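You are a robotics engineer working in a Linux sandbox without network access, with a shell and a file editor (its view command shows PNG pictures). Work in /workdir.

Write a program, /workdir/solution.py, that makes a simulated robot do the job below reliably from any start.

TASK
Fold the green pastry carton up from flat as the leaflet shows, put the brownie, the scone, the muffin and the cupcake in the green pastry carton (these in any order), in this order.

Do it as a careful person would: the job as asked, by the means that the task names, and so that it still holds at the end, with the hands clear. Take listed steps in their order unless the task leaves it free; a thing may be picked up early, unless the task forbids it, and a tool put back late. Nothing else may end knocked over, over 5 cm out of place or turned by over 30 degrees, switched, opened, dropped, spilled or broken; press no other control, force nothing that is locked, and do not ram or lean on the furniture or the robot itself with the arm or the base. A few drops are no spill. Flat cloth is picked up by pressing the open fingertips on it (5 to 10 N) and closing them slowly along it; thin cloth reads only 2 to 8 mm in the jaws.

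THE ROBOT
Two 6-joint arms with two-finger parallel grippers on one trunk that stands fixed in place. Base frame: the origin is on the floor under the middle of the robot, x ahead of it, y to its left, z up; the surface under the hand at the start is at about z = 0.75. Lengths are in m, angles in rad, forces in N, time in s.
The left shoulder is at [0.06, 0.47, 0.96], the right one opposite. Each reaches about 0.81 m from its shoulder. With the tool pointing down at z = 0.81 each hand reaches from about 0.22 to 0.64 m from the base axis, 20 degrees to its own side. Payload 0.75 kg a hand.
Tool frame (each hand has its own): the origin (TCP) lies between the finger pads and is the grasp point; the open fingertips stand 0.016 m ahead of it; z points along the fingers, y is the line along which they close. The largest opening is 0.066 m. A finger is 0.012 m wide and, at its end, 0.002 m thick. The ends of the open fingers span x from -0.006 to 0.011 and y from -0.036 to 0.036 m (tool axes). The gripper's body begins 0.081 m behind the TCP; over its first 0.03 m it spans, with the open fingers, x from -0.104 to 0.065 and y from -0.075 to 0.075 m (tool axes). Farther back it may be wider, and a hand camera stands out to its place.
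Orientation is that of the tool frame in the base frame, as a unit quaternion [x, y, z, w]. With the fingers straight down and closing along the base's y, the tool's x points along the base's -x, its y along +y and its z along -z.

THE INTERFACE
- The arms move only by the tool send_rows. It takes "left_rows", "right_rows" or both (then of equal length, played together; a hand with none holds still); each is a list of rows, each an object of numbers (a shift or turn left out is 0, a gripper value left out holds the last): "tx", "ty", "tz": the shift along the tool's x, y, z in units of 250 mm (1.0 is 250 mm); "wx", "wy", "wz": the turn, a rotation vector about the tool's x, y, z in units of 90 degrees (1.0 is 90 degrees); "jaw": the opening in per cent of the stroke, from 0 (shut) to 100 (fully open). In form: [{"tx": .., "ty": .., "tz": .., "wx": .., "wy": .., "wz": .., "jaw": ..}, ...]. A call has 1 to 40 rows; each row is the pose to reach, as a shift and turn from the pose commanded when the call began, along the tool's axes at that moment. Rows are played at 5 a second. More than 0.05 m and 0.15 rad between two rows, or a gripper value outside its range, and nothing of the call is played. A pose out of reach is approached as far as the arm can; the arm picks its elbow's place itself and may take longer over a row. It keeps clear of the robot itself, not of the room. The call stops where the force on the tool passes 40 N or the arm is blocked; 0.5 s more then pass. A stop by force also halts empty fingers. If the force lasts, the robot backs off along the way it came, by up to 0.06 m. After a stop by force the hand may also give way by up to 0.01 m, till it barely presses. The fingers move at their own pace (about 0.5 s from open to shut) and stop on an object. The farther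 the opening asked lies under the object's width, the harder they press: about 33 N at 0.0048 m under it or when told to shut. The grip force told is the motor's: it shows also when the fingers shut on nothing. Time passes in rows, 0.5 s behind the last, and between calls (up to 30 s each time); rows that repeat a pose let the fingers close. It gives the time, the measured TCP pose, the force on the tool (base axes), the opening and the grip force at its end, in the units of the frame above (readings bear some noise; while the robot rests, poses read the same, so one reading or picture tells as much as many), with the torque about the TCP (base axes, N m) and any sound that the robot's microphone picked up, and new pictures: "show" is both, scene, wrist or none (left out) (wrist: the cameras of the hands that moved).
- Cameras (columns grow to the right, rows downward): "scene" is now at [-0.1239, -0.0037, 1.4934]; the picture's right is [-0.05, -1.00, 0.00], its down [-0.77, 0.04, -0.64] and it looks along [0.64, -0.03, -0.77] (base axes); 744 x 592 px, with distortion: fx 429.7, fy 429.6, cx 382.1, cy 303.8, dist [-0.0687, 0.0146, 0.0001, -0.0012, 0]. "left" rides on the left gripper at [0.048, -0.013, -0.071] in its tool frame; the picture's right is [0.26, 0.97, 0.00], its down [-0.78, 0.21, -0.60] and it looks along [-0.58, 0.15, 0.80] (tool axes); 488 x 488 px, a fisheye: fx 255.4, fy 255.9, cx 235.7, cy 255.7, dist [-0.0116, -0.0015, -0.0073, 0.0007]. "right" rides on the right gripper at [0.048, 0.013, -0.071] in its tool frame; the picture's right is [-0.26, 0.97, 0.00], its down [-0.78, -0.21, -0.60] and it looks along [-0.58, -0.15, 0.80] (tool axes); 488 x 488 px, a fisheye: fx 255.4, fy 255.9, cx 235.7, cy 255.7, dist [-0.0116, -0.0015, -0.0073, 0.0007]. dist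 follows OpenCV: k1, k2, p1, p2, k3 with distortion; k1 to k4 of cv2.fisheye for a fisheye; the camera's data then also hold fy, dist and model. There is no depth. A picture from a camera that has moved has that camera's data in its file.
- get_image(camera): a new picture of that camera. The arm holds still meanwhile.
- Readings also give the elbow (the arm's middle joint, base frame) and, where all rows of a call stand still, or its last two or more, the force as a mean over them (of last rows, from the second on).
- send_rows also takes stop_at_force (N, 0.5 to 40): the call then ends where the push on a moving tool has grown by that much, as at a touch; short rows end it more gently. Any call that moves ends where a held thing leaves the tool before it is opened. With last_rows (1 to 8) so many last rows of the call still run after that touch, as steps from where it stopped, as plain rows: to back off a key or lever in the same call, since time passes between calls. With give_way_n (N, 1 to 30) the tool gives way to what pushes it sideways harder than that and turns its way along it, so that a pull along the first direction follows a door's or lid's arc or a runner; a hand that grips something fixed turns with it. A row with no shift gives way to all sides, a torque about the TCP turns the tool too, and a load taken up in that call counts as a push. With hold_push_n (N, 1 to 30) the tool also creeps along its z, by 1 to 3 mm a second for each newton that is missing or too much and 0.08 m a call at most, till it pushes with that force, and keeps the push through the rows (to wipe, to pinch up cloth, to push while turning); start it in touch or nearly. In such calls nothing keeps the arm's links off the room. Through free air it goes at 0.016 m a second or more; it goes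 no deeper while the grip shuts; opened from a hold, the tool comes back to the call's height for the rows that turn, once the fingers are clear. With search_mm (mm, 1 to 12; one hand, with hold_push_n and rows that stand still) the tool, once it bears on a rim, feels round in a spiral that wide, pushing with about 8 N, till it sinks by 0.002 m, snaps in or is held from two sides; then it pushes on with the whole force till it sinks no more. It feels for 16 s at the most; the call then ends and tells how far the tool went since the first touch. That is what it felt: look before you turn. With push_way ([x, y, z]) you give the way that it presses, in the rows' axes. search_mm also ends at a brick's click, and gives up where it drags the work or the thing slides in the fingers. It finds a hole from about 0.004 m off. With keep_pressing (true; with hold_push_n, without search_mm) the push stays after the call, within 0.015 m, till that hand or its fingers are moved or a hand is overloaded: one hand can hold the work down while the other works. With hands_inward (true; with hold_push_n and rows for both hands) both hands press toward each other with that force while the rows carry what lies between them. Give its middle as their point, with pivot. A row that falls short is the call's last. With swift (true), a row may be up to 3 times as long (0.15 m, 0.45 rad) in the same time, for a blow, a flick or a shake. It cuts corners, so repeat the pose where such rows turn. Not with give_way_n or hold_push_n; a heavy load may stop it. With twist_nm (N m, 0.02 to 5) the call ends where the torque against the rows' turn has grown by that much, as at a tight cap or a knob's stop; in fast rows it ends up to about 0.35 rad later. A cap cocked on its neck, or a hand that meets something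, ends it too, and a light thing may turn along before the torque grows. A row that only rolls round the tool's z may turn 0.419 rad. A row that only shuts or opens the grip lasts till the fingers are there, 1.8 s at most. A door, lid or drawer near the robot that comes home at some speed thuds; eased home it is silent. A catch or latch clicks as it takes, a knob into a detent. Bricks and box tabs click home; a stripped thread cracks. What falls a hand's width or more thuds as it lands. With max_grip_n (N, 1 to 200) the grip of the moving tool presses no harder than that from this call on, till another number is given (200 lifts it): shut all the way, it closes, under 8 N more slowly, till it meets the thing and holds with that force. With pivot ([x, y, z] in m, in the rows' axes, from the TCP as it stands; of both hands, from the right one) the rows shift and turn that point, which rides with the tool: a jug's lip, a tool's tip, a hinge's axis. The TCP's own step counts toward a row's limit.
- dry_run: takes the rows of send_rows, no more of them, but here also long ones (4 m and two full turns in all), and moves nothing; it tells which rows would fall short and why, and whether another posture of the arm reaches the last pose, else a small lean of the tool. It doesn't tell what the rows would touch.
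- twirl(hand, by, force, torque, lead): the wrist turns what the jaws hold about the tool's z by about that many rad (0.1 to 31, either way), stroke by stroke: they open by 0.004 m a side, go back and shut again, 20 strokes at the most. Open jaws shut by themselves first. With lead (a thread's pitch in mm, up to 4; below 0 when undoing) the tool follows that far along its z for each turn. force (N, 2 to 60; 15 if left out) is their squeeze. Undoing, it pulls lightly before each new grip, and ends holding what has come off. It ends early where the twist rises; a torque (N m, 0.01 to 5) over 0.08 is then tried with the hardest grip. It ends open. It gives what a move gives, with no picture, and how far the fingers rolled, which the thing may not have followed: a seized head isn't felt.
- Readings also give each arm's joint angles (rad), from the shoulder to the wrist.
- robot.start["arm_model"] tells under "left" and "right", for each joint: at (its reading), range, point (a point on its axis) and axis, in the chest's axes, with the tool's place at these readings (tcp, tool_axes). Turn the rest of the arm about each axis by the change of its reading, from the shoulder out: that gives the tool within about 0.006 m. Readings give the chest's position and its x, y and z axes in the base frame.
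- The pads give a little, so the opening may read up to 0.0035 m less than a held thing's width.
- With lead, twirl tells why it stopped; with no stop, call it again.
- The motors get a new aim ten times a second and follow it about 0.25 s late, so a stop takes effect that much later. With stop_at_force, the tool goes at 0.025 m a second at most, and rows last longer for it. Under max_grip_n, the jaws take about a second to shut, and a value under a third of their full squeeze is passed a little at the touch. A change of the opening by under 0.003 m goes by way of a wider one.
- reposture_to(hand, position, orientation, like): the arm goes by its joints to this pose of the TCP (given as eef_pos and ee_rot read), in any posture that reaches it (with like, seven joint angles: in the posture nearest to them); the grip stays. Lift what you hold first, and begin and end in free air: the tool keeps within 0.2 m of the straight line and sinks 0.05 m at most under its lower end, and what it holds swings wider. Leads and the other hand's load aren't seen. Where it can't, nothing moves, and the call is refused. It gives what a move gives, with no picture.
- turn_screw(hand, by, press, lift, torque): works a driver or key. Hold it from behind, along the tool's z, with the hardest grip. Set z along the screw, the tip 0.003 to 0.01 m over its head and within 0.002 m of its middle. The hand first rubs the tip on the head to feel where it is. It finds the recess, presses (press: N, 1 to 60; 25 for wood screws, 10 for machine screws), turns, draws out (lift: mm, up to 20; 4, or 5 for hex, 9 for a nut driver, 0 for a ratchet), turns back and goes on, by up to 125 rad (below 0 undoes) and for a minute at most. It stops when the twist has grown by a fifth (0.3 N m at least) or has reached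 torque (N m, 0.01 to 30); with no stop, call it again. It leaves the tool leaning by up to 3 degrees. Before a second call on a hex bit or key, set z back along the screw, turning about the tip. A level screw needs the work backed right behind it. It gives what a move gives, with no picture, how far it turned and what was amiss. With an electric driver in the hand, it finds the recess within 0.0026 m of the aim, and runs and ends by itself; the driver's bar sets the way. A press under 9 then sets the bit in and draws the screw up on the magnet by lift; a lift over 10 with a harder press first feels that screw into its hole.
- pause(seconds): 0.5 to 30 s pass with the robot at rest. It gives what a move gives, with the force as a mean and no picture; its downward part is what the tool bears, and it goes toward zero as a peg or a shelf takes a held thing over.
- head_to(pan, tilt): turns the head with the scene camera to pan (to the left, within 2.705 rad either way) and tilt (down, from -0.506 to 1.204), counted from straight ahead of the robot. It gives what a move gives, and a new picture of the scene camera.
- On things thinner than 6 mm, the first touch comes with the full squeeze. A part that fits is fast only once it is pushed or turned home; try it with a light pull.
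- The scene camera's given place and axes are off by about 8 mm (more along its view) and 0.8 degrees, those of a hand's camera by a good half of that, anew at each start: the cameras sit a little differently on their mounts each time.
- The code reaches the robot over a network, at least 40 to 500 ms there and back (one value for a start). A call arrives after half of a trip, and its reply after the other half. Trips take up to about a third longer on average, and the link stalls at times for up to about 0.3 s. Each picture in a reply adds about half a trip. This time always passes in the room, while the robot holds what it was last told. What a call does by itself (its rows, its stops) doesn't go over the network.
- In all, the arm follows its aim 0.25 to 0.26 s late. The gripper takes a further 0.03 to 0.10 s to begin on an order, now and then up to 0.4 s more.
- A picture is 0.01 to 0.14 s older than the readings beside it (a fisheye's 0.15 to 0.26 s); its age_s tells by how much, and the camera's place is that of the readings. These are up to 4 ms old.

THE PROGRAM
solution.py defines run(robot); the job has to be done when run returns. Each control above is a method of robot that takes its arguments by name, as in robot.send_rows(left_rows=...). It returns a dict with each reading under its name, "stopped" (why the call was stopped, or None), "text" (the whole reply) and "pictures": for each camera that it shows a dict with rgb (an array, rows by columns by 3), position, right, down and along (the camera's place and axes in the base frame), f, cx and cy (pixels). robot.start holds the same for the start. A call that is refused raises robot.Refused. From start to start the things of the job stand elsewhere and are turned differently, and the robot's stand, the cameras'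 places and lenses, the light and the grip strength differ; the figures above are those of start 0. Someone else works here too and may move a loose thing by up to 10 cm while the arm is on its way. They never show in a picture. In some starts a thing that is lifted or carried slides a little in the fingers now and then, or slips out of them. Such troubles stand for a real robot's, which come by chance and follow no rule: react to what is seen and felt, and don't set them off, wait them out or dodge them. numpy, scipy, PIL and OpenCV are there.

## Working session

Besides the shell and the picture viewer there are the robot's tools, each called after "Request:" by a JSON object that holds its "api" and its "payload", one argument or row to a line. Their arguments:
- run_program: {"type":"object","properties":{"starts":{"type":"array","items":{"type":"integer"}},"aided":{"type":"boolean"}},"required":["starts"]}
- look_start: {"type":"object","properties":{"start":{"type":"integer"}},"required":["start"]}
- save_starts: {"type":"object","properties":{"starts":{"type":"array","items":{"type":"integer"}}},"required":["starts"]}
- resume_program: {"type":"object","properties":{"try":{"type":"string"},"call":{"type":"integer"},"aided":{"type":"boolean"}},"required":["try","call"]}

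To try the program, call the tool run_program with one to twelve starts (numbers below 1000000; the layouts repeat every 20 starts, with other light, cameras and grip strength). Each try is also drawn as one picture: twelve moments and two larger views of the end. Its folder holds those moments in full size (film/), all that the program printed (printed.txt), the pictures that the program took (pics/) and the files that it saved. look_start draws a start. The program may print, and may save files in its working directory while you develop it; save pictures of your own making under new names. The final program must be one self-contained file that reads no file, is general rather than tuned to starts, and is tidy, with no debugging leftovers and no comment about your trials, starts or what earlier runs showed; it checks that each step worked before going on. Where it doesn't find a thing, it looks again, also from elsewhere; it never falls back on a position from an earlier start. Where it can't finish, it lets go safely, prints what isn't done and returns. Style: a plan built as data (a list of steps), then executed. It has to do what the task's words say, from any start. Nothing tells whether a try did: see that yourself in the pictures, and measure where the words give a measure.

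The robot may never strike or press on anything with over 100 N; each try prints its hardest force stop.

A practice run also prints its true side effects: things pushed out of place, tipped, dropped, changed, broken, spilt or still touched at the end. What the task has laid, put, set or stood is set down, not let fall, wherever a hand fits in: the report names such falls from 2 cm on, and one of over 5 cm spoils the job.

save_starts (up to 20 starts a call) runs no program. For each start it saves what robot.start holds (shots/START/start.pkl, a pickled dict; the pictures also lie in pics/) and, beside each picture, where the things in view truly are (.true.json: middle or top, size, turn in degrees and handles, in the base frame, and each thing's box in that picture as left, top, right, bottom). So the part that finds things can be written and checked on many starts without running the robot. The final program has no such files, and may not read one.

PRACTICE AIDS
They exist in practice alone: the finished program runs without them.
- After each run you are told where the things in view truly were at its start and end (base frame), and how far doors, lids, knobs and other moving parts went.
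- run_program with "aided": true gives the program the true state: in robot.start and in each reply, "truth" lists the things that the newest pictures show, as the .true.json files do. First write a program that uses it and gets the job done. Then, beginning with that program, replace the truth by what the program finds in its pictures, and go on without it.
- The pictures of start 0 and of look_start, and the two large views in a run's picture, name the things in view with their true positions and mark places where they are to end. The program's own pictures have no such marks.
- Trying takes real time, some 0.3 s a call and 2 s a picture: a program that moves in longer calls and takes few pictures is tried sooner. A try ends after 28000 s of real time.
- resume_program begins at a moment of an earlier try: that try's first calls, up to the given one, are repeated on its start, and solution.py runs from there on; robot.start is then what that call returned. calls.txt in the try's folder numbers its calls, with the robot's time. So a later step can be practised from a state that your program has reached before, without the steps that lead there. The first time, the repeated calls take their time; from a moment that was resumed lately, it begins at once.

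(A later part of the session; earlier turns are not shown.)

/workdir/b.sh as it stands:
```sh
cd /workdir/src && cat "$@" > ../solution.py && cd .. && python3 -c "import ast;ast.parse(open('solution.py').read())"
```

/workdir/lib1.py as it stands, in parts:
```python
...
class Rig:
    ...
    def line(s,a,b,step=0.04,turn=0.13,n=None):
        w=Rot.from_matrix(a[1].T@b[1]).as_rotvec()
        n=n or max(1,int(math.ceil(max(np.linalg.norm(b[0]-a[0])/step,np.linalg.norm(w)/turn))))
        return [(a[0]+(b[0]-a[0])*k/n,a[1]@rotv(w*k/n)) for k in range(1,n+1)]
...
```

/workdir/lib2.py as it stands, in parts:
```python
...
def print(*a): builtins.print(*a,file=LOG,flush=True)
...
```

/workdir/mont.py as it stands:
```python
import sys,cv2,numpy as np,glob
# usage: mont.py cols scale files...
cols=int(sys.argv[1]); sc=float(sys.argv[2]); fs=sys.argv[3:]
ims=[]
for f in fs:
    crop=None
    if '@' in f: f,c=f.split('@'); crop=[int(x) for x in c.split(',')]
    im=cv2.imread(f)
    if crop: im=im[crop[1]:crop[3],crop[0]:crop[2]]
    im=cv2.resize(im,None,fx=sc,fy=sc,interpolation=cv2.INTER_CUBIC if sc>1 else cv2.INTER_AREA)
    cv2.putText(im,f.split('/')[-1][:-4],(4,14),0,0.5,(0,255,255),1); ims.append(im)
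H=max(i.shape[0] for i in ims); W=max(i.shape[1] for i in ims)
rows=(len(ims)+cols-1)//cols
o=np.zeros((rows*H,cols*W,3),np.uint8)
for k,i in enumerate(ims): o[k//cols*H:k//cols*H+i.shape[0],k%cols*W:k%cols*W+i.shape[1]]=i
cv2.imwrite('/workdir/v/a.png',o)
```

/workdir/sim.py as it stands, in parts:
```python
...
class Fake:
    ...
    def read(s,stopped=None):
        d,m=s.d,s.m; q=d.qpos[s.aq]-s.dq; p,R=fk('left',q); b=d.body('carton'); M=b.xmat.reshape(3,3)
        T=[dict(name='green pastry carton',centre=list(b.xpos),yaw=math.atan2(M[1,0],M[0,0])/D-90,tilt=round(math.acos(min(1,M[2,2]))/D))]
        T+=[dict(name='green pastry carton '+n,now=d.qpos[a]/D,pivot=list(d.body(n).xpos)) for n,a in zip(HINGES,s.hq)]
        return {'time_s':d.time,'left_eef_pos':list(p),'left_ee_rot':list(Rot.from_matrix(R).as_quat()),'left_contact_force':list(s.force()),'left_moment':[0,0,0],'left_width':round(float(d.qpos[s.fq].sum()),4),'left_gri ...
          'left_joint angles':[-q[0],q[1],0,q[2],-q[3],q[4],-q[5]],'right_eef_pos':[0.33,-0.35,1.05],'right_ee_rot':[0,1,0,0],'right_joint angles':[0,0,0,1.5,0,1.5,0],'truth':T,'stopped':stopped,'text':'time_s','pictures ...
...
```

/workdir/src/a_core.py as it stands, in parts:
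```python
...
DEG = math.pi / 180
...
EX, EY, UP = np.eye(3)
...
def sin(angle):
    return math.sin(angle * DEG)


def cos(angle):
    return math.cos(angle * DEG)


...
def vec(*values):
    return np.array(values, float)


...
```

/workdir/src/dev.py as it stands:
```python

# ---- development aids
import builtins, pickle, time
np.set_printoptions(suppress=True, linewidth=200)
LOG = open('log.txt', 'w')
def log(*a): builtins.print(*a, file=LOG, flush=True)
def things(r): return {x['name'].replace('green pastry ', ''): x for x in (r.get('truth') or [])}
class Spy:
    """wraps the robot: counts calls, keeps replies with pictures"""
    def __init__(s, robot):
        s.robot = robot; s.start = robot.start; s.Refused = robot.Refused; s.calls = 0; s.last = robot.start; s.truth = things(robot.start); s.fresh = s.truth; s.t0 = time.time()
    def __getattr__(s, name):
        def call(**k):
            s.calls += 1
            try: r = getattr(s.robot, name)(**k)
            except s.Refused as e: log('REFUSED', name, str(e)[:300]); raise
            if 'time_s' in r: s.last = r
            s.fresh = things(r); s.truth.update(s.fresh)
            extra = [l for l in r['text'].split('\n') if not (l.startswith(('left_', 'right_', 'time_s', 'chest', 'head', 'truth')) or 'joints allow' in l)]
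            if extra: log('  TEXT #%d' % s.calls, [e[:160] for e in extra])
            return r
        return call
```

Request:
{"api": "run_program", "payload": {
  "starts": [0,1,3,9,15,18],
  "aided": true
}}

```text
start 0: the program ran to its end; ended at 24 s after 12 calls; force stops 0; side effects: none; picture: runs/044_start0/film.png
truly, at the start (base frame, m): green pastry carton middle [0.287, 0.125, 0.751], turned -83.0 degrees; brownie middle [0.363, -0.296, 0.767], turned -105.0 degrees; green pastry carton inside top [0.291, 0.126, 0.752], turned -83.0 degrees; scone middle [0.276, -0.274, 0.77], turned -95.0 degrees; muffin middle [0.299, -0.187, 0.776], turned -90.0 degrees; cupcake middle [0.386, -0.209, 0.78], turned -100.0 degrees; sponge middle [0.53, -0.32, 0.766]; green pastry carton right outer wall middle [0.303, 0.004, 0.751], turned to 0.0 degrees (shut 90.0, open 0.0); green pastry carton right wall top middle [0.306, -0.019, 0.751], turned to 0.0 degrees (shut 90.0, open 0.0); green pastry carton right inner wall middle [0.308, -0.041, 0.751], turned to 0.0 degrees (shut 90.0, open 0.0); green pastry carton right front ear middle [0.223, -0.008, 0.751], turned to 0.0 degrees (shut 90.0, open 0.0); green pastry carton right back ear middle [0.383, 0.012, 0.751], turned to 0.0 degrees (shut 90.0, open 0.0); green pastry carton front wall middle [0.206, 0.115, 0.751], turned to 0.0 degrees (shut 90.0, open 0.0); green pastry carton back wall middle [0.369, 0.136, 0.751], turned to 0.0 degrees (shut 90.0, open 0.0); marker pen middle [0.53, -0.22, 0.759], turned -2.0 degrees; steel platter middle [0.331, -0.242, 0.755], turned -105.0 degrees
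truly, at the end (base frame, m): green pastry carton middle [0.287, 0.125, 0.751], turned -83.0 degrees; brownie middle [0.363, -0.296, 0.767], turned -105.0 degrees; green pastry carton inside top [0.291, 0.126, 0.752], turned -83.0 degrees; scone middle [0.276, -0.274, 0.77], turned -95.0 degrees; muffin middle [0.299, -0.187, 0.776], turned -90.0 degrees; cupcake middle [0.386, -0.209, 0.78], turned -100.0 degrees; green pastry carton front wall middle [0.206, 0.115, 0.751], turned to 0.0 degrees (shut 90.0, open 0.0); green pastry carton back wall middle [0.369, 0.136, 0.751], turned to 0.0 degrees (shut 90.0, open 0.0); green pastry carton right outer wall middle [0.303, 0.004, 0.751], turned to 0.0 degrees (shut 90.0, open 0.0); green pastry carton left outer wall middle [0.272, 0.246, 0.751], turned to 0.0 degrees (shut 90.0, open 0.0); green pastry carton right front ear middle [0.223, -0.008, 0.751], turned to 0.0 degrees (shut 90.0, open 0.0); green pastry carton right wall top middle [0.306, -0.019, 0.751], turned to 0.0 degrees (shut 90.0, open 0.0); green pastry carton right back ear middle [0.383, 0.012, 0.751], turned to 0.0 degrees (shut 90.0, open 0.0); green pastry carton left front ear middle [0.192, 0.239, 0.751], turned to 0.0 degrees (shut 90.0, open 0.0); green pastry carton left wall top middle [0.269, 0.27, 0.751], turned to 0.0 degrees (shut 90.0, open 0.0); green pastry carton left back ear middle [0.352, 0.259, 0.751], turned to 0.0 degrees (shut 90.0, open 0.0)
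truly, parts that move: green pastry carton right outer wall turns from 90 (shut) to 0 (open) degrees: 0 at the start, 0 to 0 on the way, 0 at the end; green pastry carton right wall top turns from 90 (shut) to 0 (open) degrees: 0 at the start, 0 to 0 on the way, 0 at the end; green pastry carton right inner wall turns from 90 (shut) to 0 (open) degrees: 0 at the start, 0 to 0 on the way, 0 at the end; green pastry carton right front ear turns from 90 (shut) to 0 (open) degrees: 0 at the start, 0 to 0 on the way, 0 at the end; green pastry carton right back ear turns from 90 (shut) to 0 (open) degrees: 0 at the start, 0 to 0 on the way, 0 at the end; green pastry carton front wall turns from 90 (shut) to 0 (open) degrees: 0 at the start, 0 to 0 on the way, 0 at the end; green pastry carton back wall turns from 90 (shut) to 0 (open) degrees: 0 at the start, 0 to 0 on the way, 0 at the end; green pastry carton left outer wall turns from 90 (shut) to 0 (open) degrees: 0 at the start, 0 to 0 on the way, 0 at the end

start 1: the program ran to its end; ended at 21 s after 12 calls; force stops 0; side effects: none; picture: runs/044_start1/film.png
truly, at the start (base frame, m): green pastry carton middle [0.405, 0.247, 0.751], turned -64.0 degrees; brownie middle [0.484, -0.183, 0.767], turned -82.0 degrees; green pastry carton inside top [0.409, 0.249, 0.752], turned -64.0 degrees; scone middle [0.395, -0.195, 0.77], turned -72.0 degrees; muffin middle [0.383, -0.106, 0.776], turned -67.0 degrees; cupcake middle [0.472, -0.094, 0.78], turned -77.0 degrees; green pastry carton right front ear middle [0.386, 0.1, 0.751], turned to 0.0 degrees (shut 90.0, open 0.0); green pastry carton front wall middle [0.331, 0.211, 0.751], turned to 0.0 degrees (shut 90.0, open 0.0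); steel platter middle [0.434, -0.145, 0.755], turned -82.0 degrees; green pastry carton right outer wall middle [0.458, 0.137, 0.751], turned to 0.0 degrees (shut 90.0, open 0.0); green pastry carton right wall top middle [0.468, 0.116, 0.751], turned to 0.0 degrees (shut 90.0, open 0.0); green pastry carton right inner wall middle [0.478, 0.095, 0.751], turned to 0.0 degrees (shut 90.0, open 0.0); green pastry carton left front ear middle [0.279, 0.325, 0.751], turned to 0.0 degrees (shut 90.0, open 0.0); green pastry carton right back ear middle [0.532, 0.169, 0.751], turned to 0.0 degrees (shut 90.0, open 0.0); green pastry carton back wall middle [0.479, 0.282, 0.751], turned to 0.0 degrees (shut 90.0, open 0.0); green pastry carton left outer wall middle [0.352, 0.357, 0.751], turned to 0.0 degrees (shut 90.0, open 0.0)
truly, at the end (base frame, m): green pastry carton middle [0.405, 0.247, 0.751], turned -64.0 degrees; brownie middle [0.484, -0.183, 0.767], turned -82.0 degrees; green pastry carton inside top [0.409, 0.249, 0.752], turned -64.0 degrees; scone middle [0.395, -0.195, 0.77], turned -72.0 degrees; muffin middle [0.383, -0.106, 0.776], turned -67.0 degrees; cupcake middle [0.472, -0.094, 0.78], turned -77.0 degrees; green pastry carton front wall middle [0.331, 0.211, 0.751], turned to 0.0 degrees (shut 90.0, open 0.0); green pastry carton back wall middle [0.479, 0.282, 0.751], turned to 0.0 degrees (shut 90.0, open 0.0); green pastry carton left outer wall middle [0.352, 0.357, 0.751], turned to 0.0 degrees (shut 90.0, open 0.0); green pastry carton right outer wall middle [0.458, 0.137, 0.751], turned to 0.0 degrees (shut 90.0, open 0.0); green pastry carton left wall top middle [0.342, 0.378, 0.751], turned to 0.0 degrees (shut 90.0, open 0.0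); green pastry carton left front ear middle [0.279, 0.325, 0.751], turned to 0.0 degrees (shut 90.0, open 0.0); green pastry carton left back ear middle [0.424, 0.394, 0.751], turned to 0.0 degrees (shut 90.0, open 0.0); green pastry carton right wall top middle [0.468, 0.116, 0.751], turned to 0.0 degrees (shut 90.0, open 0.0); green pastry carton right front ear middle [0.386, 0.1, 0.751], turned to 0.0 degrees (shut 90.0, open 0.0); green pastry carton right back ear middle [0.532, 0.169, 0.751], turned to 0.0 degrees (shut 90.0, open 0.0)
truly, parts that move: green pastry carton right front ear turns from 90 (shut) to 0 (open) degrees: 0 at the start, 0 to 0 on the way, 0 at the end; green pastry carton front wall turns from 90 (shut) to 0 (open) degrees: 0 at the start, 0 to 0 on the way, 0 at the end; green pastry carton right outer wall turns from 90 (shut) to 0 (open) degrees: 0 at the start, 0 to 0 on the way, 0 at the end; green pastry carton right wall top turns from 90 (shut) to 0 (open) degrees: 0 at the start, 0 to 0 on the way, 0 at the end; green pastry carton right inner wall turns from 90 (shut) to 0 (open) degrees: 0 at the start, 0 to 0 on the way, 0 at the end; green pastry carton left front ear turns from 90 (shut) to 0 (open) degrees: 0 at the start, 0 to 0 on the way, 0 at the end; green pastry carton right back ear turns from 90 (shut) to 0 (open) degrees: 0 at the start, 0 to 0 on the way, 0 at the end; green pastry carton back wall turns from 90 (shut) to 0 (open) degrees: 0 at the start, 0 to 0 on the way, 0 at the end

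start 3: the program ran to its end; ended at 22 s after 12 calls; force stops 0; side effects: none; picture: runs/044_start3/film.png
truly, at the start (base frame, m): green pastry carton middle [0.333, 0.318, 0.751], turned -99.0 degrees; brownie middle [0.384, -0.059, 0.767], turned -76.0 degrees; green pastry carton inside top [0.337, 0.318, 0.752], turned -99.0 degrees; scone middle [0.297, -0.082, 0.77], turned -66.0 degrees; muffin middle [0.274, 0.005, 0.776], turned -61.0 degrees; cupcake middle [0.361, 0.028, 0.78], turned -71.0 degrees; steel platter middle [0.329, -0.027, 0.755], turned -76.0 degrees; ink pad middle [0.499, -0.005, 0.757], turned -90.0 degrees; green pastry carton right inner wall middle [0.307, 0.152, 0.751], turned to 0.0 degrees (shut 90.0, open 0.0); marker pen middle [0.53, -0.12, 0.759], turned -2.0 degrees; green pastry carton back wall middle [0.414, 0.306, 0.751], turned to 0.0 degrees (shut 90.0, open 0.0); green pastry carton right wall top middle [0.311, 0.175, 0.751], turned to 0.0 degrees (shut 90.0, open 0.0); green pastry carton right back ear middle [0.393, 0.183, 0.751], turned to 0.0 degrees (shut 90.0, open 0.0); green pastry carton front wall middle [0.252, 0.331, 0.751], turned to 0.0 degrees (shut 90.0, open 0.0); ink pad lid middle [0.571, -0.005, 0.752], turned to 180.0 degrees (shut 0.0, open 180.0); green pastry carton right outer wall middle [0.314, 0.198, 0.751], turned to 0.0 degrees (shut 90.0, open 0.0)
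truly, at the end (base frame, m): green pastry carton middle [0.333, 0.318, 0.751], turned -99.0 degrees; brownie middle [0.384, -0.059, 0.767], turned -76.0 degrees; green pastry carton inside top [0.337, 0.318, 0.752], turned -99.0 degrees; scone middle [0.297, -0.082, 0.77], turned -66.0 degrees; muffin middle [0.274, 0.005, 0.776], turned -61.0 degrees; cupcake middle [0.361, 0.028, 0.78], turned -71.0 degrees; green pastry carton front wall middle [0.252, 0.331, 0.751], turned to 0.0 degrees (shut 90.0, open 0.0); green pastry carton back wall middle [0.414, 0.306, 0.751], turned to 0.0 degrees (shut 90.0, open 0.0); green pastry carton left outer wall middle [0.352, 0.439, 0.751], turned to 0.0 degrees (shut 90.0, open 0.0); green pastry carton right outer wall middle [0.314, 0.198, 0.751], turned to 0.0 degrees (shut 90.0, open 0.0); green pastry carton left front ear middle [0.273, 0.454, 0.751], turned to 0.0 degrees (shut 90.0, open 0.0); green pastry carton left wall top middle [0.356, 0.462, 0.751], turned to 0.0 degrees (shut 90.0, open 0.0); green pastry carton right front ear middle [0.234, 0.208, 0.751], turned to 0.0 degrees (shut 90.0, open 0.0); green pastry carton right wall top middle [0.311, 0.175, 0.751], turned to 0.0 degrees (shut 90.0, open 0.0); green pastry carton left back ear middle [0.432, 0.429, 0.751], turned to 0.0 degrees (shut 90.0, open 0.0); green pastry carton right back ear middle [0.393, 0.183, 0.751], turned to 0.0 degrees (shut 90.0, open 0.0)
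truly, parts that move: green pastry carton right inner wall turns from 90 (shut) to 0 (open) degrees: 0 at the start, 0 to 0 on the way, 0 at the end; green pastry carton back wall turns from 90 (shut) to 0 (open) degrees: 0 at the start, 0 to 0 on the way, 0 at the end; green pastry carton right wall top turns from 90 (shut) to 0 (open) degrees: 0 at the start, 0 to 0 on the way, 0 at the end; green pastry carton right back ear turns from 90 (shut) to 0 (open) degrees: 0 at the start, 0 to 0 on the way, 0 at the end; green pastry carton front wall turns from 90 (shut) to 0 (open) degrees: 0 at the start, 0 to 0 on the way, 0 at the end; ink pad lid turns from 0 (shut) to 180 (open) degrees: 180 at the start, 180 to 180 on the way, 180 at the end; green pastry carton right outer wall turns from 90 (shut) to 0 (open) degrees: 0 at the start, 0 to 0 on the way, 0 at the end; green pastry carton left outer wall turns from 90 (shut) to 0 (open) degrees: 0 at the start, 0 to 0 on the way, 0 at the end

start 9: the program ran to its end; ended at 20 s after 12 calls; force stops 0; side effects: none; picture: runs/044_start9/film.png
truly, at the start (base frame, m): green pastry carton middle [0.332, 0.152, 0.751], turned -111.0 degrees; brownie middle [0.373, -0.294, 0.767], turned -99.0 degrees; green pastry carton inside top [0.336, 0.15, 0.752], turned -111.0 degrees; scone middle [0.284, -0.28, 0.77], turned -89.0 degrees; muffin middle [0.298, -0.191, 0.776], turned -84.0 degrees; cupcake middle [0.387, -0.205, 0.78], turned -94.0 degrees; steel platter middle [0.336, -0.242, 0.755], turned -99.0 degrees; marker pen middle [0.53, -0.32, 0.759], turned -2.0 degrees; ink pad middle [0.499, -0.205, 0.757], turned -90.0 degrees; green pastry carton right outer wall middle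 [0.288, 0.038, 0.751], turned to 0.0 degrees (shut 90.0, open 0.0); green pastry carton right wall top middle [0.28, 0.016, 0.751], turned to 0.0 degrees (shut 90.0, open 0.0); green pastry carton right inner wall middle [0.271, -0.005, 0.751], turned to 0.0 degrees (shut 90.0, open 0.0); sponge middle [0.53, -0.42, 0.766]; green pastry carton right front ear middle [0.212, 0.065, 0.751], turned to 0.0 degrees (shut 90.0, open 0.0); green pastry carton right back ear middle [0.362, 0.006, 0.751], turned to 0.0 degrees (shut 90.0, open 0.0); green pastry carton front wall middle [0.256, 0.181, 0.751], turned to 0.0 degrees (shut 90.0, open 0.0)
truly, at the end (base frame, m): green pastry carton middle [0.332, 0.152, 0.751], turned -111.0 degrees; brownie middle [0.373, -0.294, 0.767], turned -99.0 degrees; green pastry carton inside top [0.336, 0.15, 0.752], turned -111.0 degrees; scone middle [0.284, -0.28, 0.77], turned -89.0 degrees; muffin middle [0.298, -0.191, 0.776], turned -84.0 degrees; cupcake middle [0.387, -0.205, 0.78], turned -94.0 degrees; green pastry carton front wall middle [0.256, 0.181, 0.751], turned to 0.0 degrees (shut 90.0, open 0.0); green pastry carton back wall middle [0.409, 0.122, 0.751], turned to 0.0 degrees (shut 90.0, open 0.0); green pastry carton left outer wall middle [0.376, 0.265, 0.751], turned to 0.0 degrees (shut 90.0, open 0.0); green pastry carton right outer wall middle [0.288, 0.038, 0.751], turned to 0.0 degrees (shut 90.0, open 0.0); green pastry carton left wall top middle [0.385, 0.287, 0.751], turned to 0.0 degrees (shut 90.0, open 0.0); green pastry carton left front ear middle [0.302, 0.297, 0.751], turned to 0.0 degrees (shut 90.0, open 0.0); green pastry carton left back ear middle [0.453, 0.239, 0.751], turned to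 0.0 degrees (shut 90.0, open 0.0); green pastry carton right wall top middle [0.28, 0.016, 0.751], turned to 0.0 degrees (shut 90.0, open 0.0); green pastry carton right front ear middle [0.212, 0.065, 0.751], turned to 0.0 degrees (shut 90.0, open 0.0); green pastry carton right back ear middle [0.362, 0.006, 0.751], turned to 0.0 degrees (shut 90.0, open 0.0)
truly, parts that move: green pastry carton right outer wall turns from 90 (shut) to 0 (open) degrees: 0 at the start, 0 to 0 on the way, 0 at the end; green pastry carton right wall top turns from 90 (shut) to 0 (open) degrees: 0 at the start, 0 to 0 on the way, 0 at the end; green pastry carton right inner wall turns from 90 (shut) to 0 (open) degrees: 0 at the start, 0 to 0 on the way, 0 at the end; green pastry carton right front ear turns from 90 (shut) to 0 (open) degrees: 0 at the start, 0 to 0 on the way, 0 at the end; green pastry carton right back ear turns from 90 (shut) to 0 (open) degrees: 0 at the start, 0 to 0 on the way, 0 at the end; green pastry carton front wall turns from 90 (shut) to 0 (open) degrees: 0 at the start, 0 to 0 on the way, 0 at the end; green pastry carton back wall turns from 90 (shut) to 0 (open) degrees: 0 at the start, 0 to 0 on the way, 0 at the end; green pastry carton left inner wall turns from 90 (shut) to 0 (open) degrees: 0 at the start, 0 to 0 on the way, 0 at the end

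start 15: the program ran to its end; ended at 20 s after 12 calls; force stops 0; side effects: none; picture: runs/044_start15/film.png
truly, at the start (base frame, m): green pastry carton middle [0.412, 0.254, 0.751], turned -76.0 degrees; brownie middle [0.479, -0.17, 0.767], turned -76.0 degrees; green pastry carton inside top [0.416, 0.255, 0.752], turned -76.0 degrees; scone middle [0.391, -0.192, 0.77], turned -66.0 degrees; muffin middle [0.37, -0.104, 0.776], turned -61.0 degrees; cupcake middle [0.457, -0.083, 0.78], turned -71.0 degrees; green pastry carton front wall middle [0.332, 0.233, 0.751], turned to 0.0 degrees (shut 90.0, open 0.0); green pastry carton right front ear middle [0.364, 0.113, 0.751], turned to 0.0 degrees (shut 90.0, open 0.0); green pastry carton right outer wall middle [0.442, 0.135, 0.751], turned to 0.0 degrees (shut 90.0, open 0.0); steel platter middle [0.424, -0.137, 0.755], turned -76.0 degrees; green pastry carton right wall top middle [0.448, 0.113, 0.751], turned to 0.0 degrees (shut 90.0, open 0.0); green pastry carton right inner wall middle [0.453, 0.091, 0.751], turned to 0.0 degrees (shut 90.0, open 0.0); green pastry carton right back ear middle [0.521, 0.152, 0.751], turned to 0.0 degrees (shut 90.0, open 0.0); green pastry carton back wall middle [0.491, 0.274, 0.751], turned to 0.0 degrees (shut 90.0, open 0.0); green pastry carton left front ear middle [0.303, 0.355, 0.751], turned to 0.0 degrees (shut 90.0, open 0.0); green pastry carton left outer wall middle [0.382, 0.372, 0.751], turned to 0.0 degrees (shut 90.0, open 0.0)
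truly, at the end (base frame, m): green pastry carton middle [0.412, 0.254, 0.751], turned -76.0 degrees; brownie middle [0.479, -0.17, 0.767], turned -76.0 degrees; green pastry carton inside top [0.416, 0.255, 0.752], turned -76.0 degrees; scone middle [0.391, -0.192, 0.77], turned -66.0 degrees; muffin middle [0.37, -0.104, 0.776], turned -61.0 degrees; cupcake middle [0.457, -0.083, 0.78], turned -71.0 degrees; green pastry carton front wall middle [0.332, 0.233, 0.751], turned to 0.0 degrees (shut 90.0, open 0.0); green pastry carton back wall middle [0.491, 0.274, 0.751], turned to 0.0 degrees (shut 90.0, open 0.0); green pastry carton left outer wall middle [0.382, 0.372, 0.751], turned to 0.0 degrees (shut 90.0, open 0.0); green pastry carton right outer wall middle [0.442, 0.135, 0.751], turned to 0.0 degrees (shut 90.0, open 0.0); green pastry carton left wall top middle [0.376, 0.394, 0.751], turned to 0.0 degrees (shut 90.0, open 0.0); green pastry carton left front ear middle [0.303, 0.355, 0.751], turned to 0.0 degrees (shut 90.0, open 0.0); green pastry carton right wall top middle [0.448, 0.113, 0.751], turned to 0.0 degrees (shut 90.0, open 0.0); green pastry carton right front ear middle [0.364, 0.113, 0.751], turned to 0.0 degrees (shut 90.0, open 0.0); green pastry carton left back ear middle [0.459, 0.394, 0.751], turned to 0.0 degrees (shut 90.0, open 0.0); green pastry carton right back ear middle [0.521, 0.152, 0.751], turned to 0.0 degrees (shut 90.0, open 0.0)
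truly, parts that move: green pastry carton front wall turns from 90 (shut) to 0 (open) degrees: 0 at the start, 0 to 0 on the way, 0 at the end; green pastry carton right front ear turns from 90 (shut) to 0 (open) degrees: 0 at the start, 0 to 0 on the way, 0 at the end; green pastry carton right outer wall turns from 90 (shut) to 0 (open) degrees: 0 at the start, 0 to 0 on the way, 0 at the end; green pastry carton right wall top turns from 90 (shut) to 0 (open) degrees: 0 at the start, 0 to 0 on the way, 0 at the end; green pastry carton right inner wall turns from 90 (shut) to 0 (open) degrees: 0 at the start, 0 to 0 on the way, 0 at the end; green pastry carton right back ear turns from 90 (shut) to 0 (open) degrees: 0 at the start, 0 to 0 on the way, 0 at the end; green pastry carton back wall turns from 90 (shut) to 0 (open) degrees: 0 at the start, 0 to 0 on the way, 0 at the end; green pastry carton left front ear turns from 90 (shut) to 0 (open) degrees: 0 at the start, 0 to 0 on the way, 0 at the end

start 18: the program ran to its end; ended at 21 s after 12 calls; force stops 0; side effects: none; picture: runs/044_start18/film.png
truly, at the start (base frame, m): green pastry carton middle [0.44, 0.194, 0.751], turned -98.0 degrees; brownie middle [0.457, -0.173, 0.767], turned -91.0 degrees; green pastry carton inside top [0.444, 0.194, 0.752], turned -98.0 degrees; scone middle [0.367, -0.171, 0.77], turned -81.0 degrees; muffin middle [0.369, -0.081, 0.776], turned -76.0 degrees; cupcake middle [0.459, -0.083, 0.78], turned -86.0 degrees; steel platter middle [0.413, -0.127, 0.755], turned -91.0 degrees; green pastry carton right inner wall middle [0.416, 0.028, 0.751], turned to 0.0 degrees (shut 90.0, open 0.0); green pastry carton right wall top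 middle [0.419, 0.05, 0.751], turned to 0.0 degrees (shut 90.0, open 0.0); green pastry carton right front ear middle [0.342, 0.082, 0.751], turned to 0.0 degrees (shut 90.0, open 0.0); green pastry carton right outer wall middle [0.422, 0.074, 0.751], turned to 0.0 degrees (shut 90.0, open 0.0); green pastry carton front wall middle [0.359, 0.206, 0.751], turned to 0.0 degrees (shut 90.0, open 0.0); green pastry carton right back ear middle [0.502, 0.059, 0.751], turned to 0.0 degrees (shut 90.0, open 0.0); ink pad middle [0.599, -0.105, 0.757], turned -90.0 degrees; marker pen middle [0.63, -0.22, 0.759], turned -2.0 degrees; green pastry carton left front ear middle [0.378, 0.329, 0.751], turned to 0.0 degrees (shut 90.0, open 0.0)
truly, at the end (base frame, m): green pastry carton middle [0.44, 0.194, 0.751], turned -98.0 degrees; brownie middle [0.457, -0.173, 0.767], turned -91.0 degrees; green pastry carton inside top [0.444, 0.194, 0.752], turned -98.0 degrees; scone middle [0.367, -0.171, 0.77], turned -81.0 degrees; muffin middle [0.369, -0.081, 0.776], turned -76.0 degrees; cupcake middle [0.459, -0.083, 0.78], turned -86.0 degrees; green pastry carton back wall middle [0.521, 0.183, 0.751], turned to 0.0 degrees (shut 90.0, open 0.0); green pastry carton front wall middle [0.359, 0.206, 0.751], turned to 0.0 degrees (shut 90.0, open 0.0); green pastry carton right outer wall middle [0.422, 0.074, 0.751], turned to 0.0 degrees (shut 90.0, open 0.0); green pastry carton left outer wall middle [0.457, 0.315, 0.751], turned to 0.0 degrees (shut 90.0, open 0.0); green pastry carton right wall top middle [0.419, 0.05, 0.751], turned to 0.0 degrees (shut 90.0, open 0.0); green pastry carton left wall top middle [0.461, 0.338, 0.751], turned to 0.0 degrees (shut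 90.0, open 0.0); green pastry carton right back ear middle [0.502, 0.059, 0.751], turned to 0.0 degrees (shut 90.0, open 0.0); green pastry carton left back ear middle [0.537, 0.306, 0.751], turned to 0.0 degrees (shut 90.0, open 0.0); green pastry carton right front ear middle [0.342, 0.082, 0.751], turned to 0.0 degrees (shut 90.0, open 0.0); green pastry carton left front ear middle [0.378, 0.329, 0.751], turned to 0.0 degrees (shut 90.0, open 0.0)
truly, parts that move: green pastry carton right inner wall turns from 90 (shut) to 0 (open) degrees: 0 at the start, 0 to 0 on the way, 0 at the end; green pastry carton right wall top turns from 90 (shut) to 0 (open) degrees: 0 at the start, 0 to 0 on the way, 0 at the end; green pastry carton right front ear turns from 90 (shut) to 0 (open) degrees: 0 at the start, 0 to 0 on the way, 0 at the end; green pastry carton right outer wall turns from 90 (shut) to 0 (open) degrees: 0 at the start, 0 to 0 on the way, 0 at the end; green pastry carton front wall turns from 90 (shut) to 0 (open) degrees: 0 at the start, 0 to 0 on the way, 0 at the end; green pastry carton right back ear turns from 90 (shut) to 0 (open) degrees: 0 at the start, 0 to 0 on the way, 0 at the end; green pastry carton left front ear turns from 90 (shut) to 0 (open) degrees: 0 at the start, 0 to 0 on the way, 0 at the end; green pastry carton back wall turns from 90 (shut) to 0 (open) degrees: 0 at the start, 0 to 0 on the way, 0 at the end
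```

```bash
cd /workdir; for d in $(ls -d runs/* | tail -6); do echo $d; grep -E "clock|halt|TEXT|REF" $d/log.txt; done; cat $d/log.txt
```

```text
runs/044_start0
clock 1798038155.3527565
clock 1798038195.4834533
runs/044_start1
clock 1798038155.3407032
clock 1798038193.6540623
runs/044_start15
clock 1798038155.348093
clock 1798038191.1526372
runs/044_start18
clock 1798038189.4356277
clock 1798038221.7886546
runs/044_start3
clock 1798038189.8960333
clock 1798038223.9657676
runs/044_start9
clock 1798038155.3338368
clock 1798038192.0335937
clock 1798038155.3338368
right 1 t 1.5 real 2 [0. 0. 0. 0. 0. 0.] [ 1.  -0.6  0.4]
left 2 t 3.7 real 4 [-3.1 19.9 -0.7  2.   4.3 -3.1] [6.7 0.2 2.5]
head 3 t 4.9 real 6 [-3.1 19.9 -0.7  2.   4.3 -3.1] [6.7 0.2 2.5]
pose 4 t 6.9 real 10 [ 4.7 14.4 17.7 -2.  -7.7 13.7] [-4.3  7.  -0.5]
pose 5 t 8.3 real 13 [ 8.9 12.8 -4.   4.8  5.3 -3.3] [-10.5   7.5   0.1]
pose 6 t 10.0 real 16 [-9.5 12.3 -5.  -1.2 -1.2 -0.2] [  6.7 -11.9  -2.4]
pose 7 t 11.6 real 20 [-2.9  1.5 -3.8  2.   3.7 -9.3] [ 5.4 -7.1 -1.9]
pose 8 t 13.0 real 23 [-8.3 -7.   3.7 -0.5 -3.1 -3.7] [ 4.3 -7.2 -2.5]
pose 9 t 14.7 real 26 [ 0.1  0.6 -5.2 -1.4 -1.1  1.2] [-3.9  1.1  1. ]
pose 10 t 17.1 real 30 [ 3.   2.  -1.  -1.   4.7  2.8] [-8.   6.7 -0.4]
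pose 11 t 18.8 real 34 [-6.   2.7 -1.1 -1.6  2.8 -1.3] [-5.5  9.2  1. ]
pose 12 t 20.1 real 37 [12.5 -1.5  6.1  2.  -4.2 -3.5] [ 6.5 -8.1 -2.5]
clock 1798038192.0335937
```

```bash
cd /workdir; ls runs/044_start1/pics | head -40; python3 mont.py 5 0.65 runs/044_start1/pics/*_left.png runs/044_start1/pics/003_scene.png@100,100,588,588
```

```text
000_left.json
000_left.png
000_right.json
000_right.png
000_scene.json
000_scene.png
003_scene.json
003_scene.png
004_left.json
004_left.png
005_left.json
005_left.png
006_left.json
006_left.png
008_left.json
008_left.png
009_left.json
009_left.png
010_left.json
010_left.png
011_left.json
011_left.png
013_left.json
013_left.png
014_left.json
014_left.png
```

View /workdir/v/a.png

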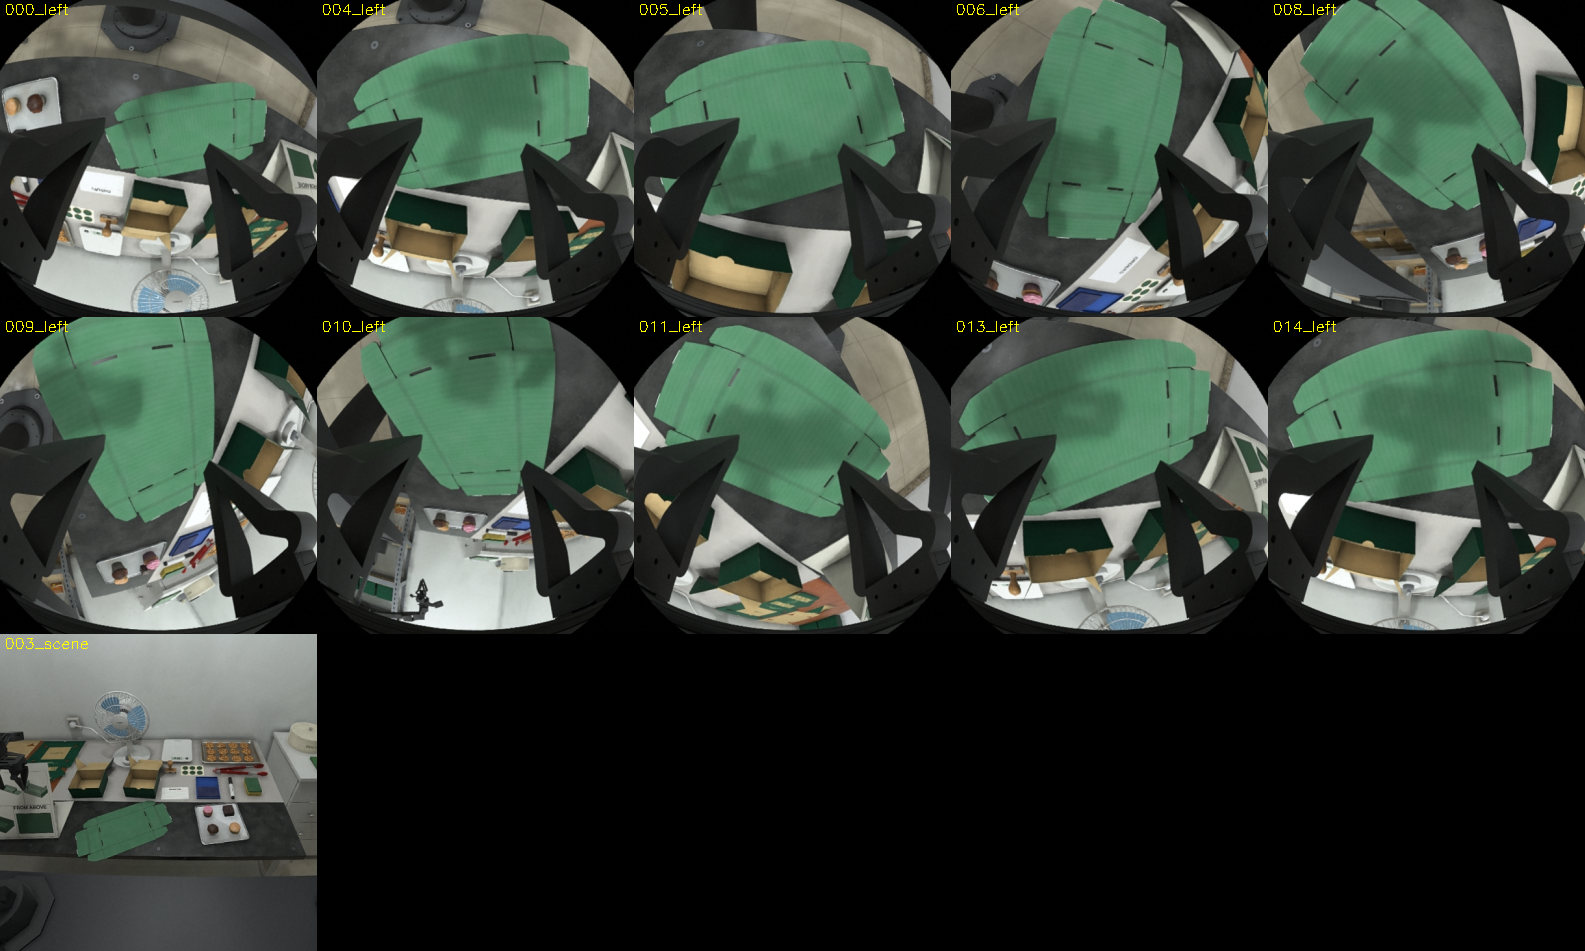

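```bash
cd /workdir; ls runs/035_start12/pics | grep left.png | tr '\n' ' '; python3 mont.py 2 1.6 runs/043_start12/pics/329_left.png runs/043_start12/pics/361_left.png
```

```text
072_left.png 075_left.png 086_left.png 096_left.png 105_left.png 116_left.png 126_left.png 137_left.png 148_left.png 158_left.png 168_left.png 175_left.png 184_left.png 191_left.png 198_left.png 207_left.png 216_left.png 223_left.png 231_left.png 240_left.png 247_left.png 257_left.png 267_left.png 278_left.png 285_left.png 293_left.png 300_left.png 306_left.png 324_left.png 
```

View /workdir/v/a.png

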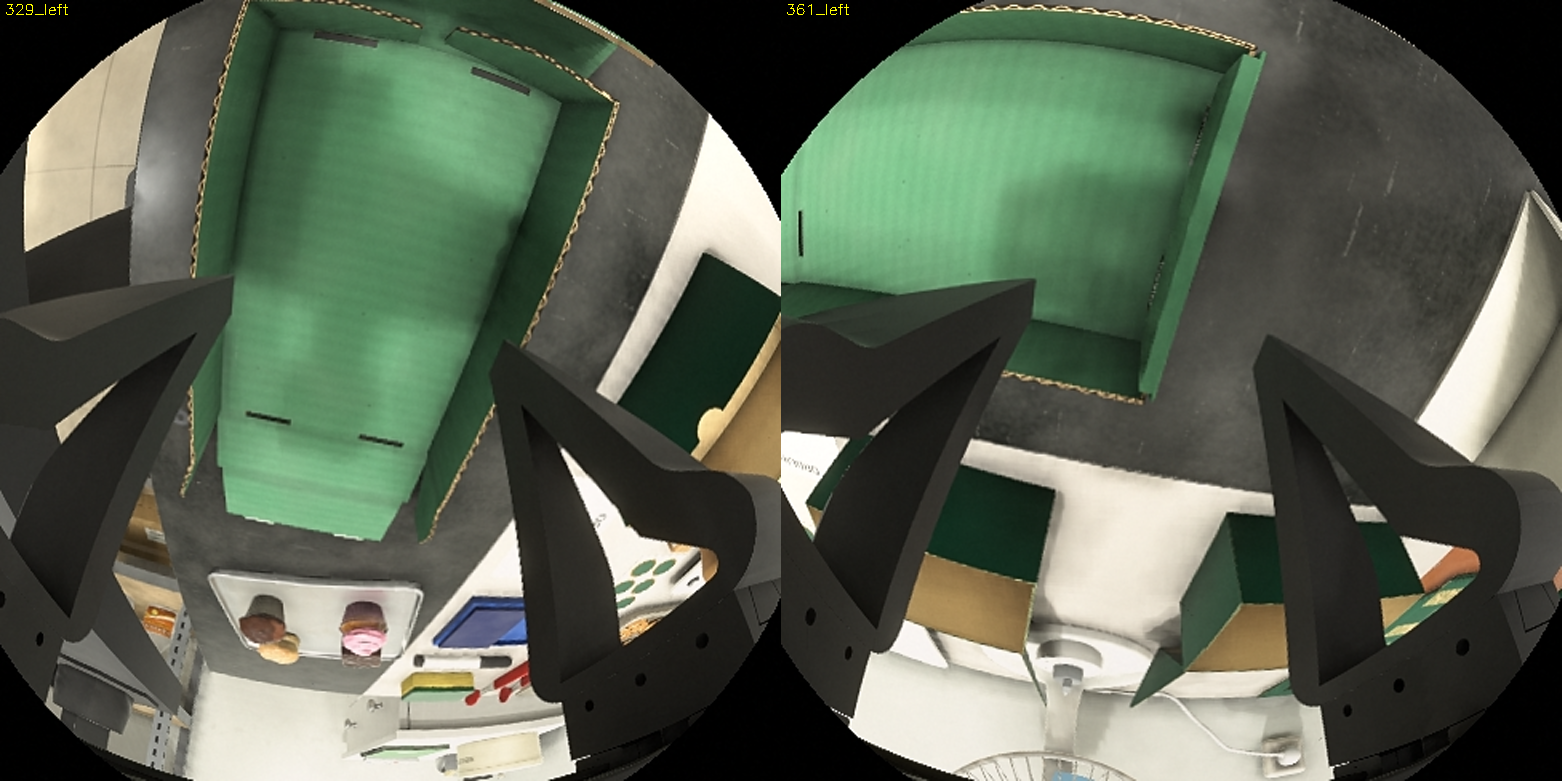

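```bash
cd /workdir
cat > src/c_carton.py <<'EOF'

# ------------------------------------------------------------ carton model
# Carton frame: u toward the back wall, v toward the left end, z up from the table.

CARD = 1.5
WALL_HINGE, EAR_HINGE, OUTER_HINGE = 61.0, 98.5, 100.8
WALL, OUTER, TOP, INNER = 42.2, 42.2, 4.6, 40.7
BACK, FRONT, LEFT, RIGHT = 1, -1, 1, -1

# A panel's outline runs counter-clockwise, as (along its hinge, away from it).
# Each side of it is a fold, a plain edge, or a cut edge that shows the card's tan flutes.
Panel = namedtuple("Panel", "parent origin along out outline sides")


def trapezium(root, tip, length):
    return [(-root, 0), (root, 0), (tip, length), (-tip, length)]


def carton_panels():
    panels = {}
    for su in (BACK, FRONT):
        panels["wall", su] = Panel(None, vec(su * WALL_HINGE, 0, CARD / 2), -su * EY, su * EX,
                                   trapezium(EAR_HINGE, EAR_HINGE, WALL), "ffcf")
        for sv in (LEFT, RIGHT):
            way = -su * sv
            outline = [(-way * h, s) for h, s in ((2.2, 0), (41, 0), (38, 33.5), (24.5, 57), (7, 57), (2.2, 53))]
            panels["ear", su, sv] = Panel(
                ("wall", su), vec(way * EAR_HINGE, 0, 0), -way * EY, way * EX,
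                outline if way < 0 else [outline[1], outline[0]] + outline[:1:-1], "fccccc")
    for sv in (LEFT, RIGHT):
        panels["outer", sv] = Panel(None, vec(0, sv * OUTER_HINGE, CARD / 2), sv * EX, sv * EY,
                                    trapezium(61.7, 61.7, OUTER), "fpfp")
        panels["top", sv] = Panel(("outer", sv), vec(0, OUTER, 0), EX, EY, trapezium(59, 59, TOP), "fpfp")
        panels["inner", sv] = Panel(("top", sv), vec(0, TOP, 0), EX, EY, trapezium(59, 56, INNER), "fpcp")
    return panels


PANELS = carton_panels()
HINGE = {name: index for index, name in enumerate(PANELS)}
SLOTS = [[(su * a, sv * b) for a, b in ((19.5, 94.1), (19.5, 98.2), (45.2, 98.2), (45.2, 94.1))][::su * sv]
         for su in (1, -1) for sv in (1, -1)]


def panel_poses(angles):
    """Origin and axes (along, out, inner side) of each panel, for an array of sets of hinge angles."""
    angles = np.atleast_2d(angles) * DEG
    poses = {None: (np.zeros((len(angles), 3)), np.broadcast_to(np.eye(3), (len(angles), 3, 3)))}
    for (name, panel), angle in zip(PANELS.items(), angles.T):
        origin, axes = poses[panel.parent]
        c, s = np.cos(angle)[:, None], np.sin(angle)[:, None]
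        own = np.stack([panel.along + 0 * c, c * panel.out + s * UP, c * UP - s * panel.out], -1)
        poses[name] = origin + axes @ panel.origin, axes @ own
    return poses

EOF
python3 - <<'EOF'
exec(open('/workdir/src/a_core.py').read()); exec(open('/workdir/src/c_carton.py').read())
P=panel_poses(np.zeros(12))
for n,p in PANELS.items():
    o,A=P[n]; q=np.array(p.outline,float); area=0.5*np.sum(q[:,0]*np.roll(q[:,1],-1)-q[:,1]*np.roll(q[:,0],-1))
    print(n,np.linalg.det(A[0]).round(2),area.round(),(o[0]+np.c_[q,0*q[:,0]]@A[0].T)[:,:2].round(1).tolist())
EOF
python3 - <<'EOF'
import cv2,glob,numpy as np
ims=[cv2.imread(f'/workdir/shots/{i}/pics/000_{h}.png') for h in ('left','right') for i in range(20)]
o=[]
for k in (0,20):
    m=np.array([(cv2.cvtColor(i,cv2.COLOR_BGR2GRAY)>75) for i in ims[k:k+20]]).mean(0)
    im=cv2.cvtColor((np.sqrt(m)*255).astype(np.uint8),cv2.COLOR_GRAY2BGR)
    for t in range(0,488,50): cv2.line(im,(t,0),(t,487),(0,120,255),1); cv2.line(im,(0,t),(487,t),(0,120,255),1)
    o.append(cv2.resize(im,None,fx=1.5,fy=1.5))
cv2.imwrite('/workdir/v/a.png',np.hstack(o))
EOF
```

```text
('wall', 1) 1.0 8313.0 [[61.0, 98.5], [61.0, -98.5], [103.2, -98.5], [103.2, 98.5]]
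('ear', 1, 1) 1.0 1923.0 [[63.2, 98.5], [102.0, 98.5], [99.0, 132.0], [85.5, 155.5], [68.0, 155.5], [63.2, 151.5]]
('ear', 1, -1) 1.0 1923.0 [[102.0, -98.5], [63.2, -98.5], [63.2, -151.5], [68.0, -155.5], [85.5, -155.5], [99.0, -132.0]]
('wall', -1) 1.0 8313.0 [[-61.0, -98.5], [-61.0, 98.5], [-103.2, 98.5], [-103.2, -98.5]]
('ear', -1, 1) 1.0 1923.0 [[-102.0, 98.5], [-63.2, 98.5], [-63.2, 151.5], [-68.0, 155.5], [-85.5, 155.5], [-99.0, 132.0]]
('ear', -1, -1) 1.0 1923.0 [[-63.2, -98.5], [-102.0, -98.5], [-99.0, -132.0], [-85.5, -155.5], [-68.0, -155.5], [-63.2, -151.5]]
('outer', 1) 1.0 5207.0 [[-61.7, 100.8], [61.7, 100.8], [61.7, 143.0], [-61.7, 143.0]]
('top', 1) 1.0 543.0 [[-59.0, 143.0], [59.0, 143.0], [59.0, 147.6], [-59.0, 147.6]]
('inner', 1) 1.0 4680.0 [[-59.0, 147.6], [59.0, 147.6], [56.0, 188.3], [-56.0, 188.3]]
('outer', -1) 1.0 5207.0 [[61.7, -100.8], [-61.7, -100.8], [-61.7, -143.0], [61.7, -143.0]]
('top', -1) 1.0 543.0 [[59.0, -143.0], [-59.0, -143.0], [-59.0, -147.6], [59.0, -147.6]]
('inner', -1) 1.0 4680.0 [[59.0, -147.6], [-59.0, -147.6], [-56.0, -188.3], [56.0, -188.3]]
```

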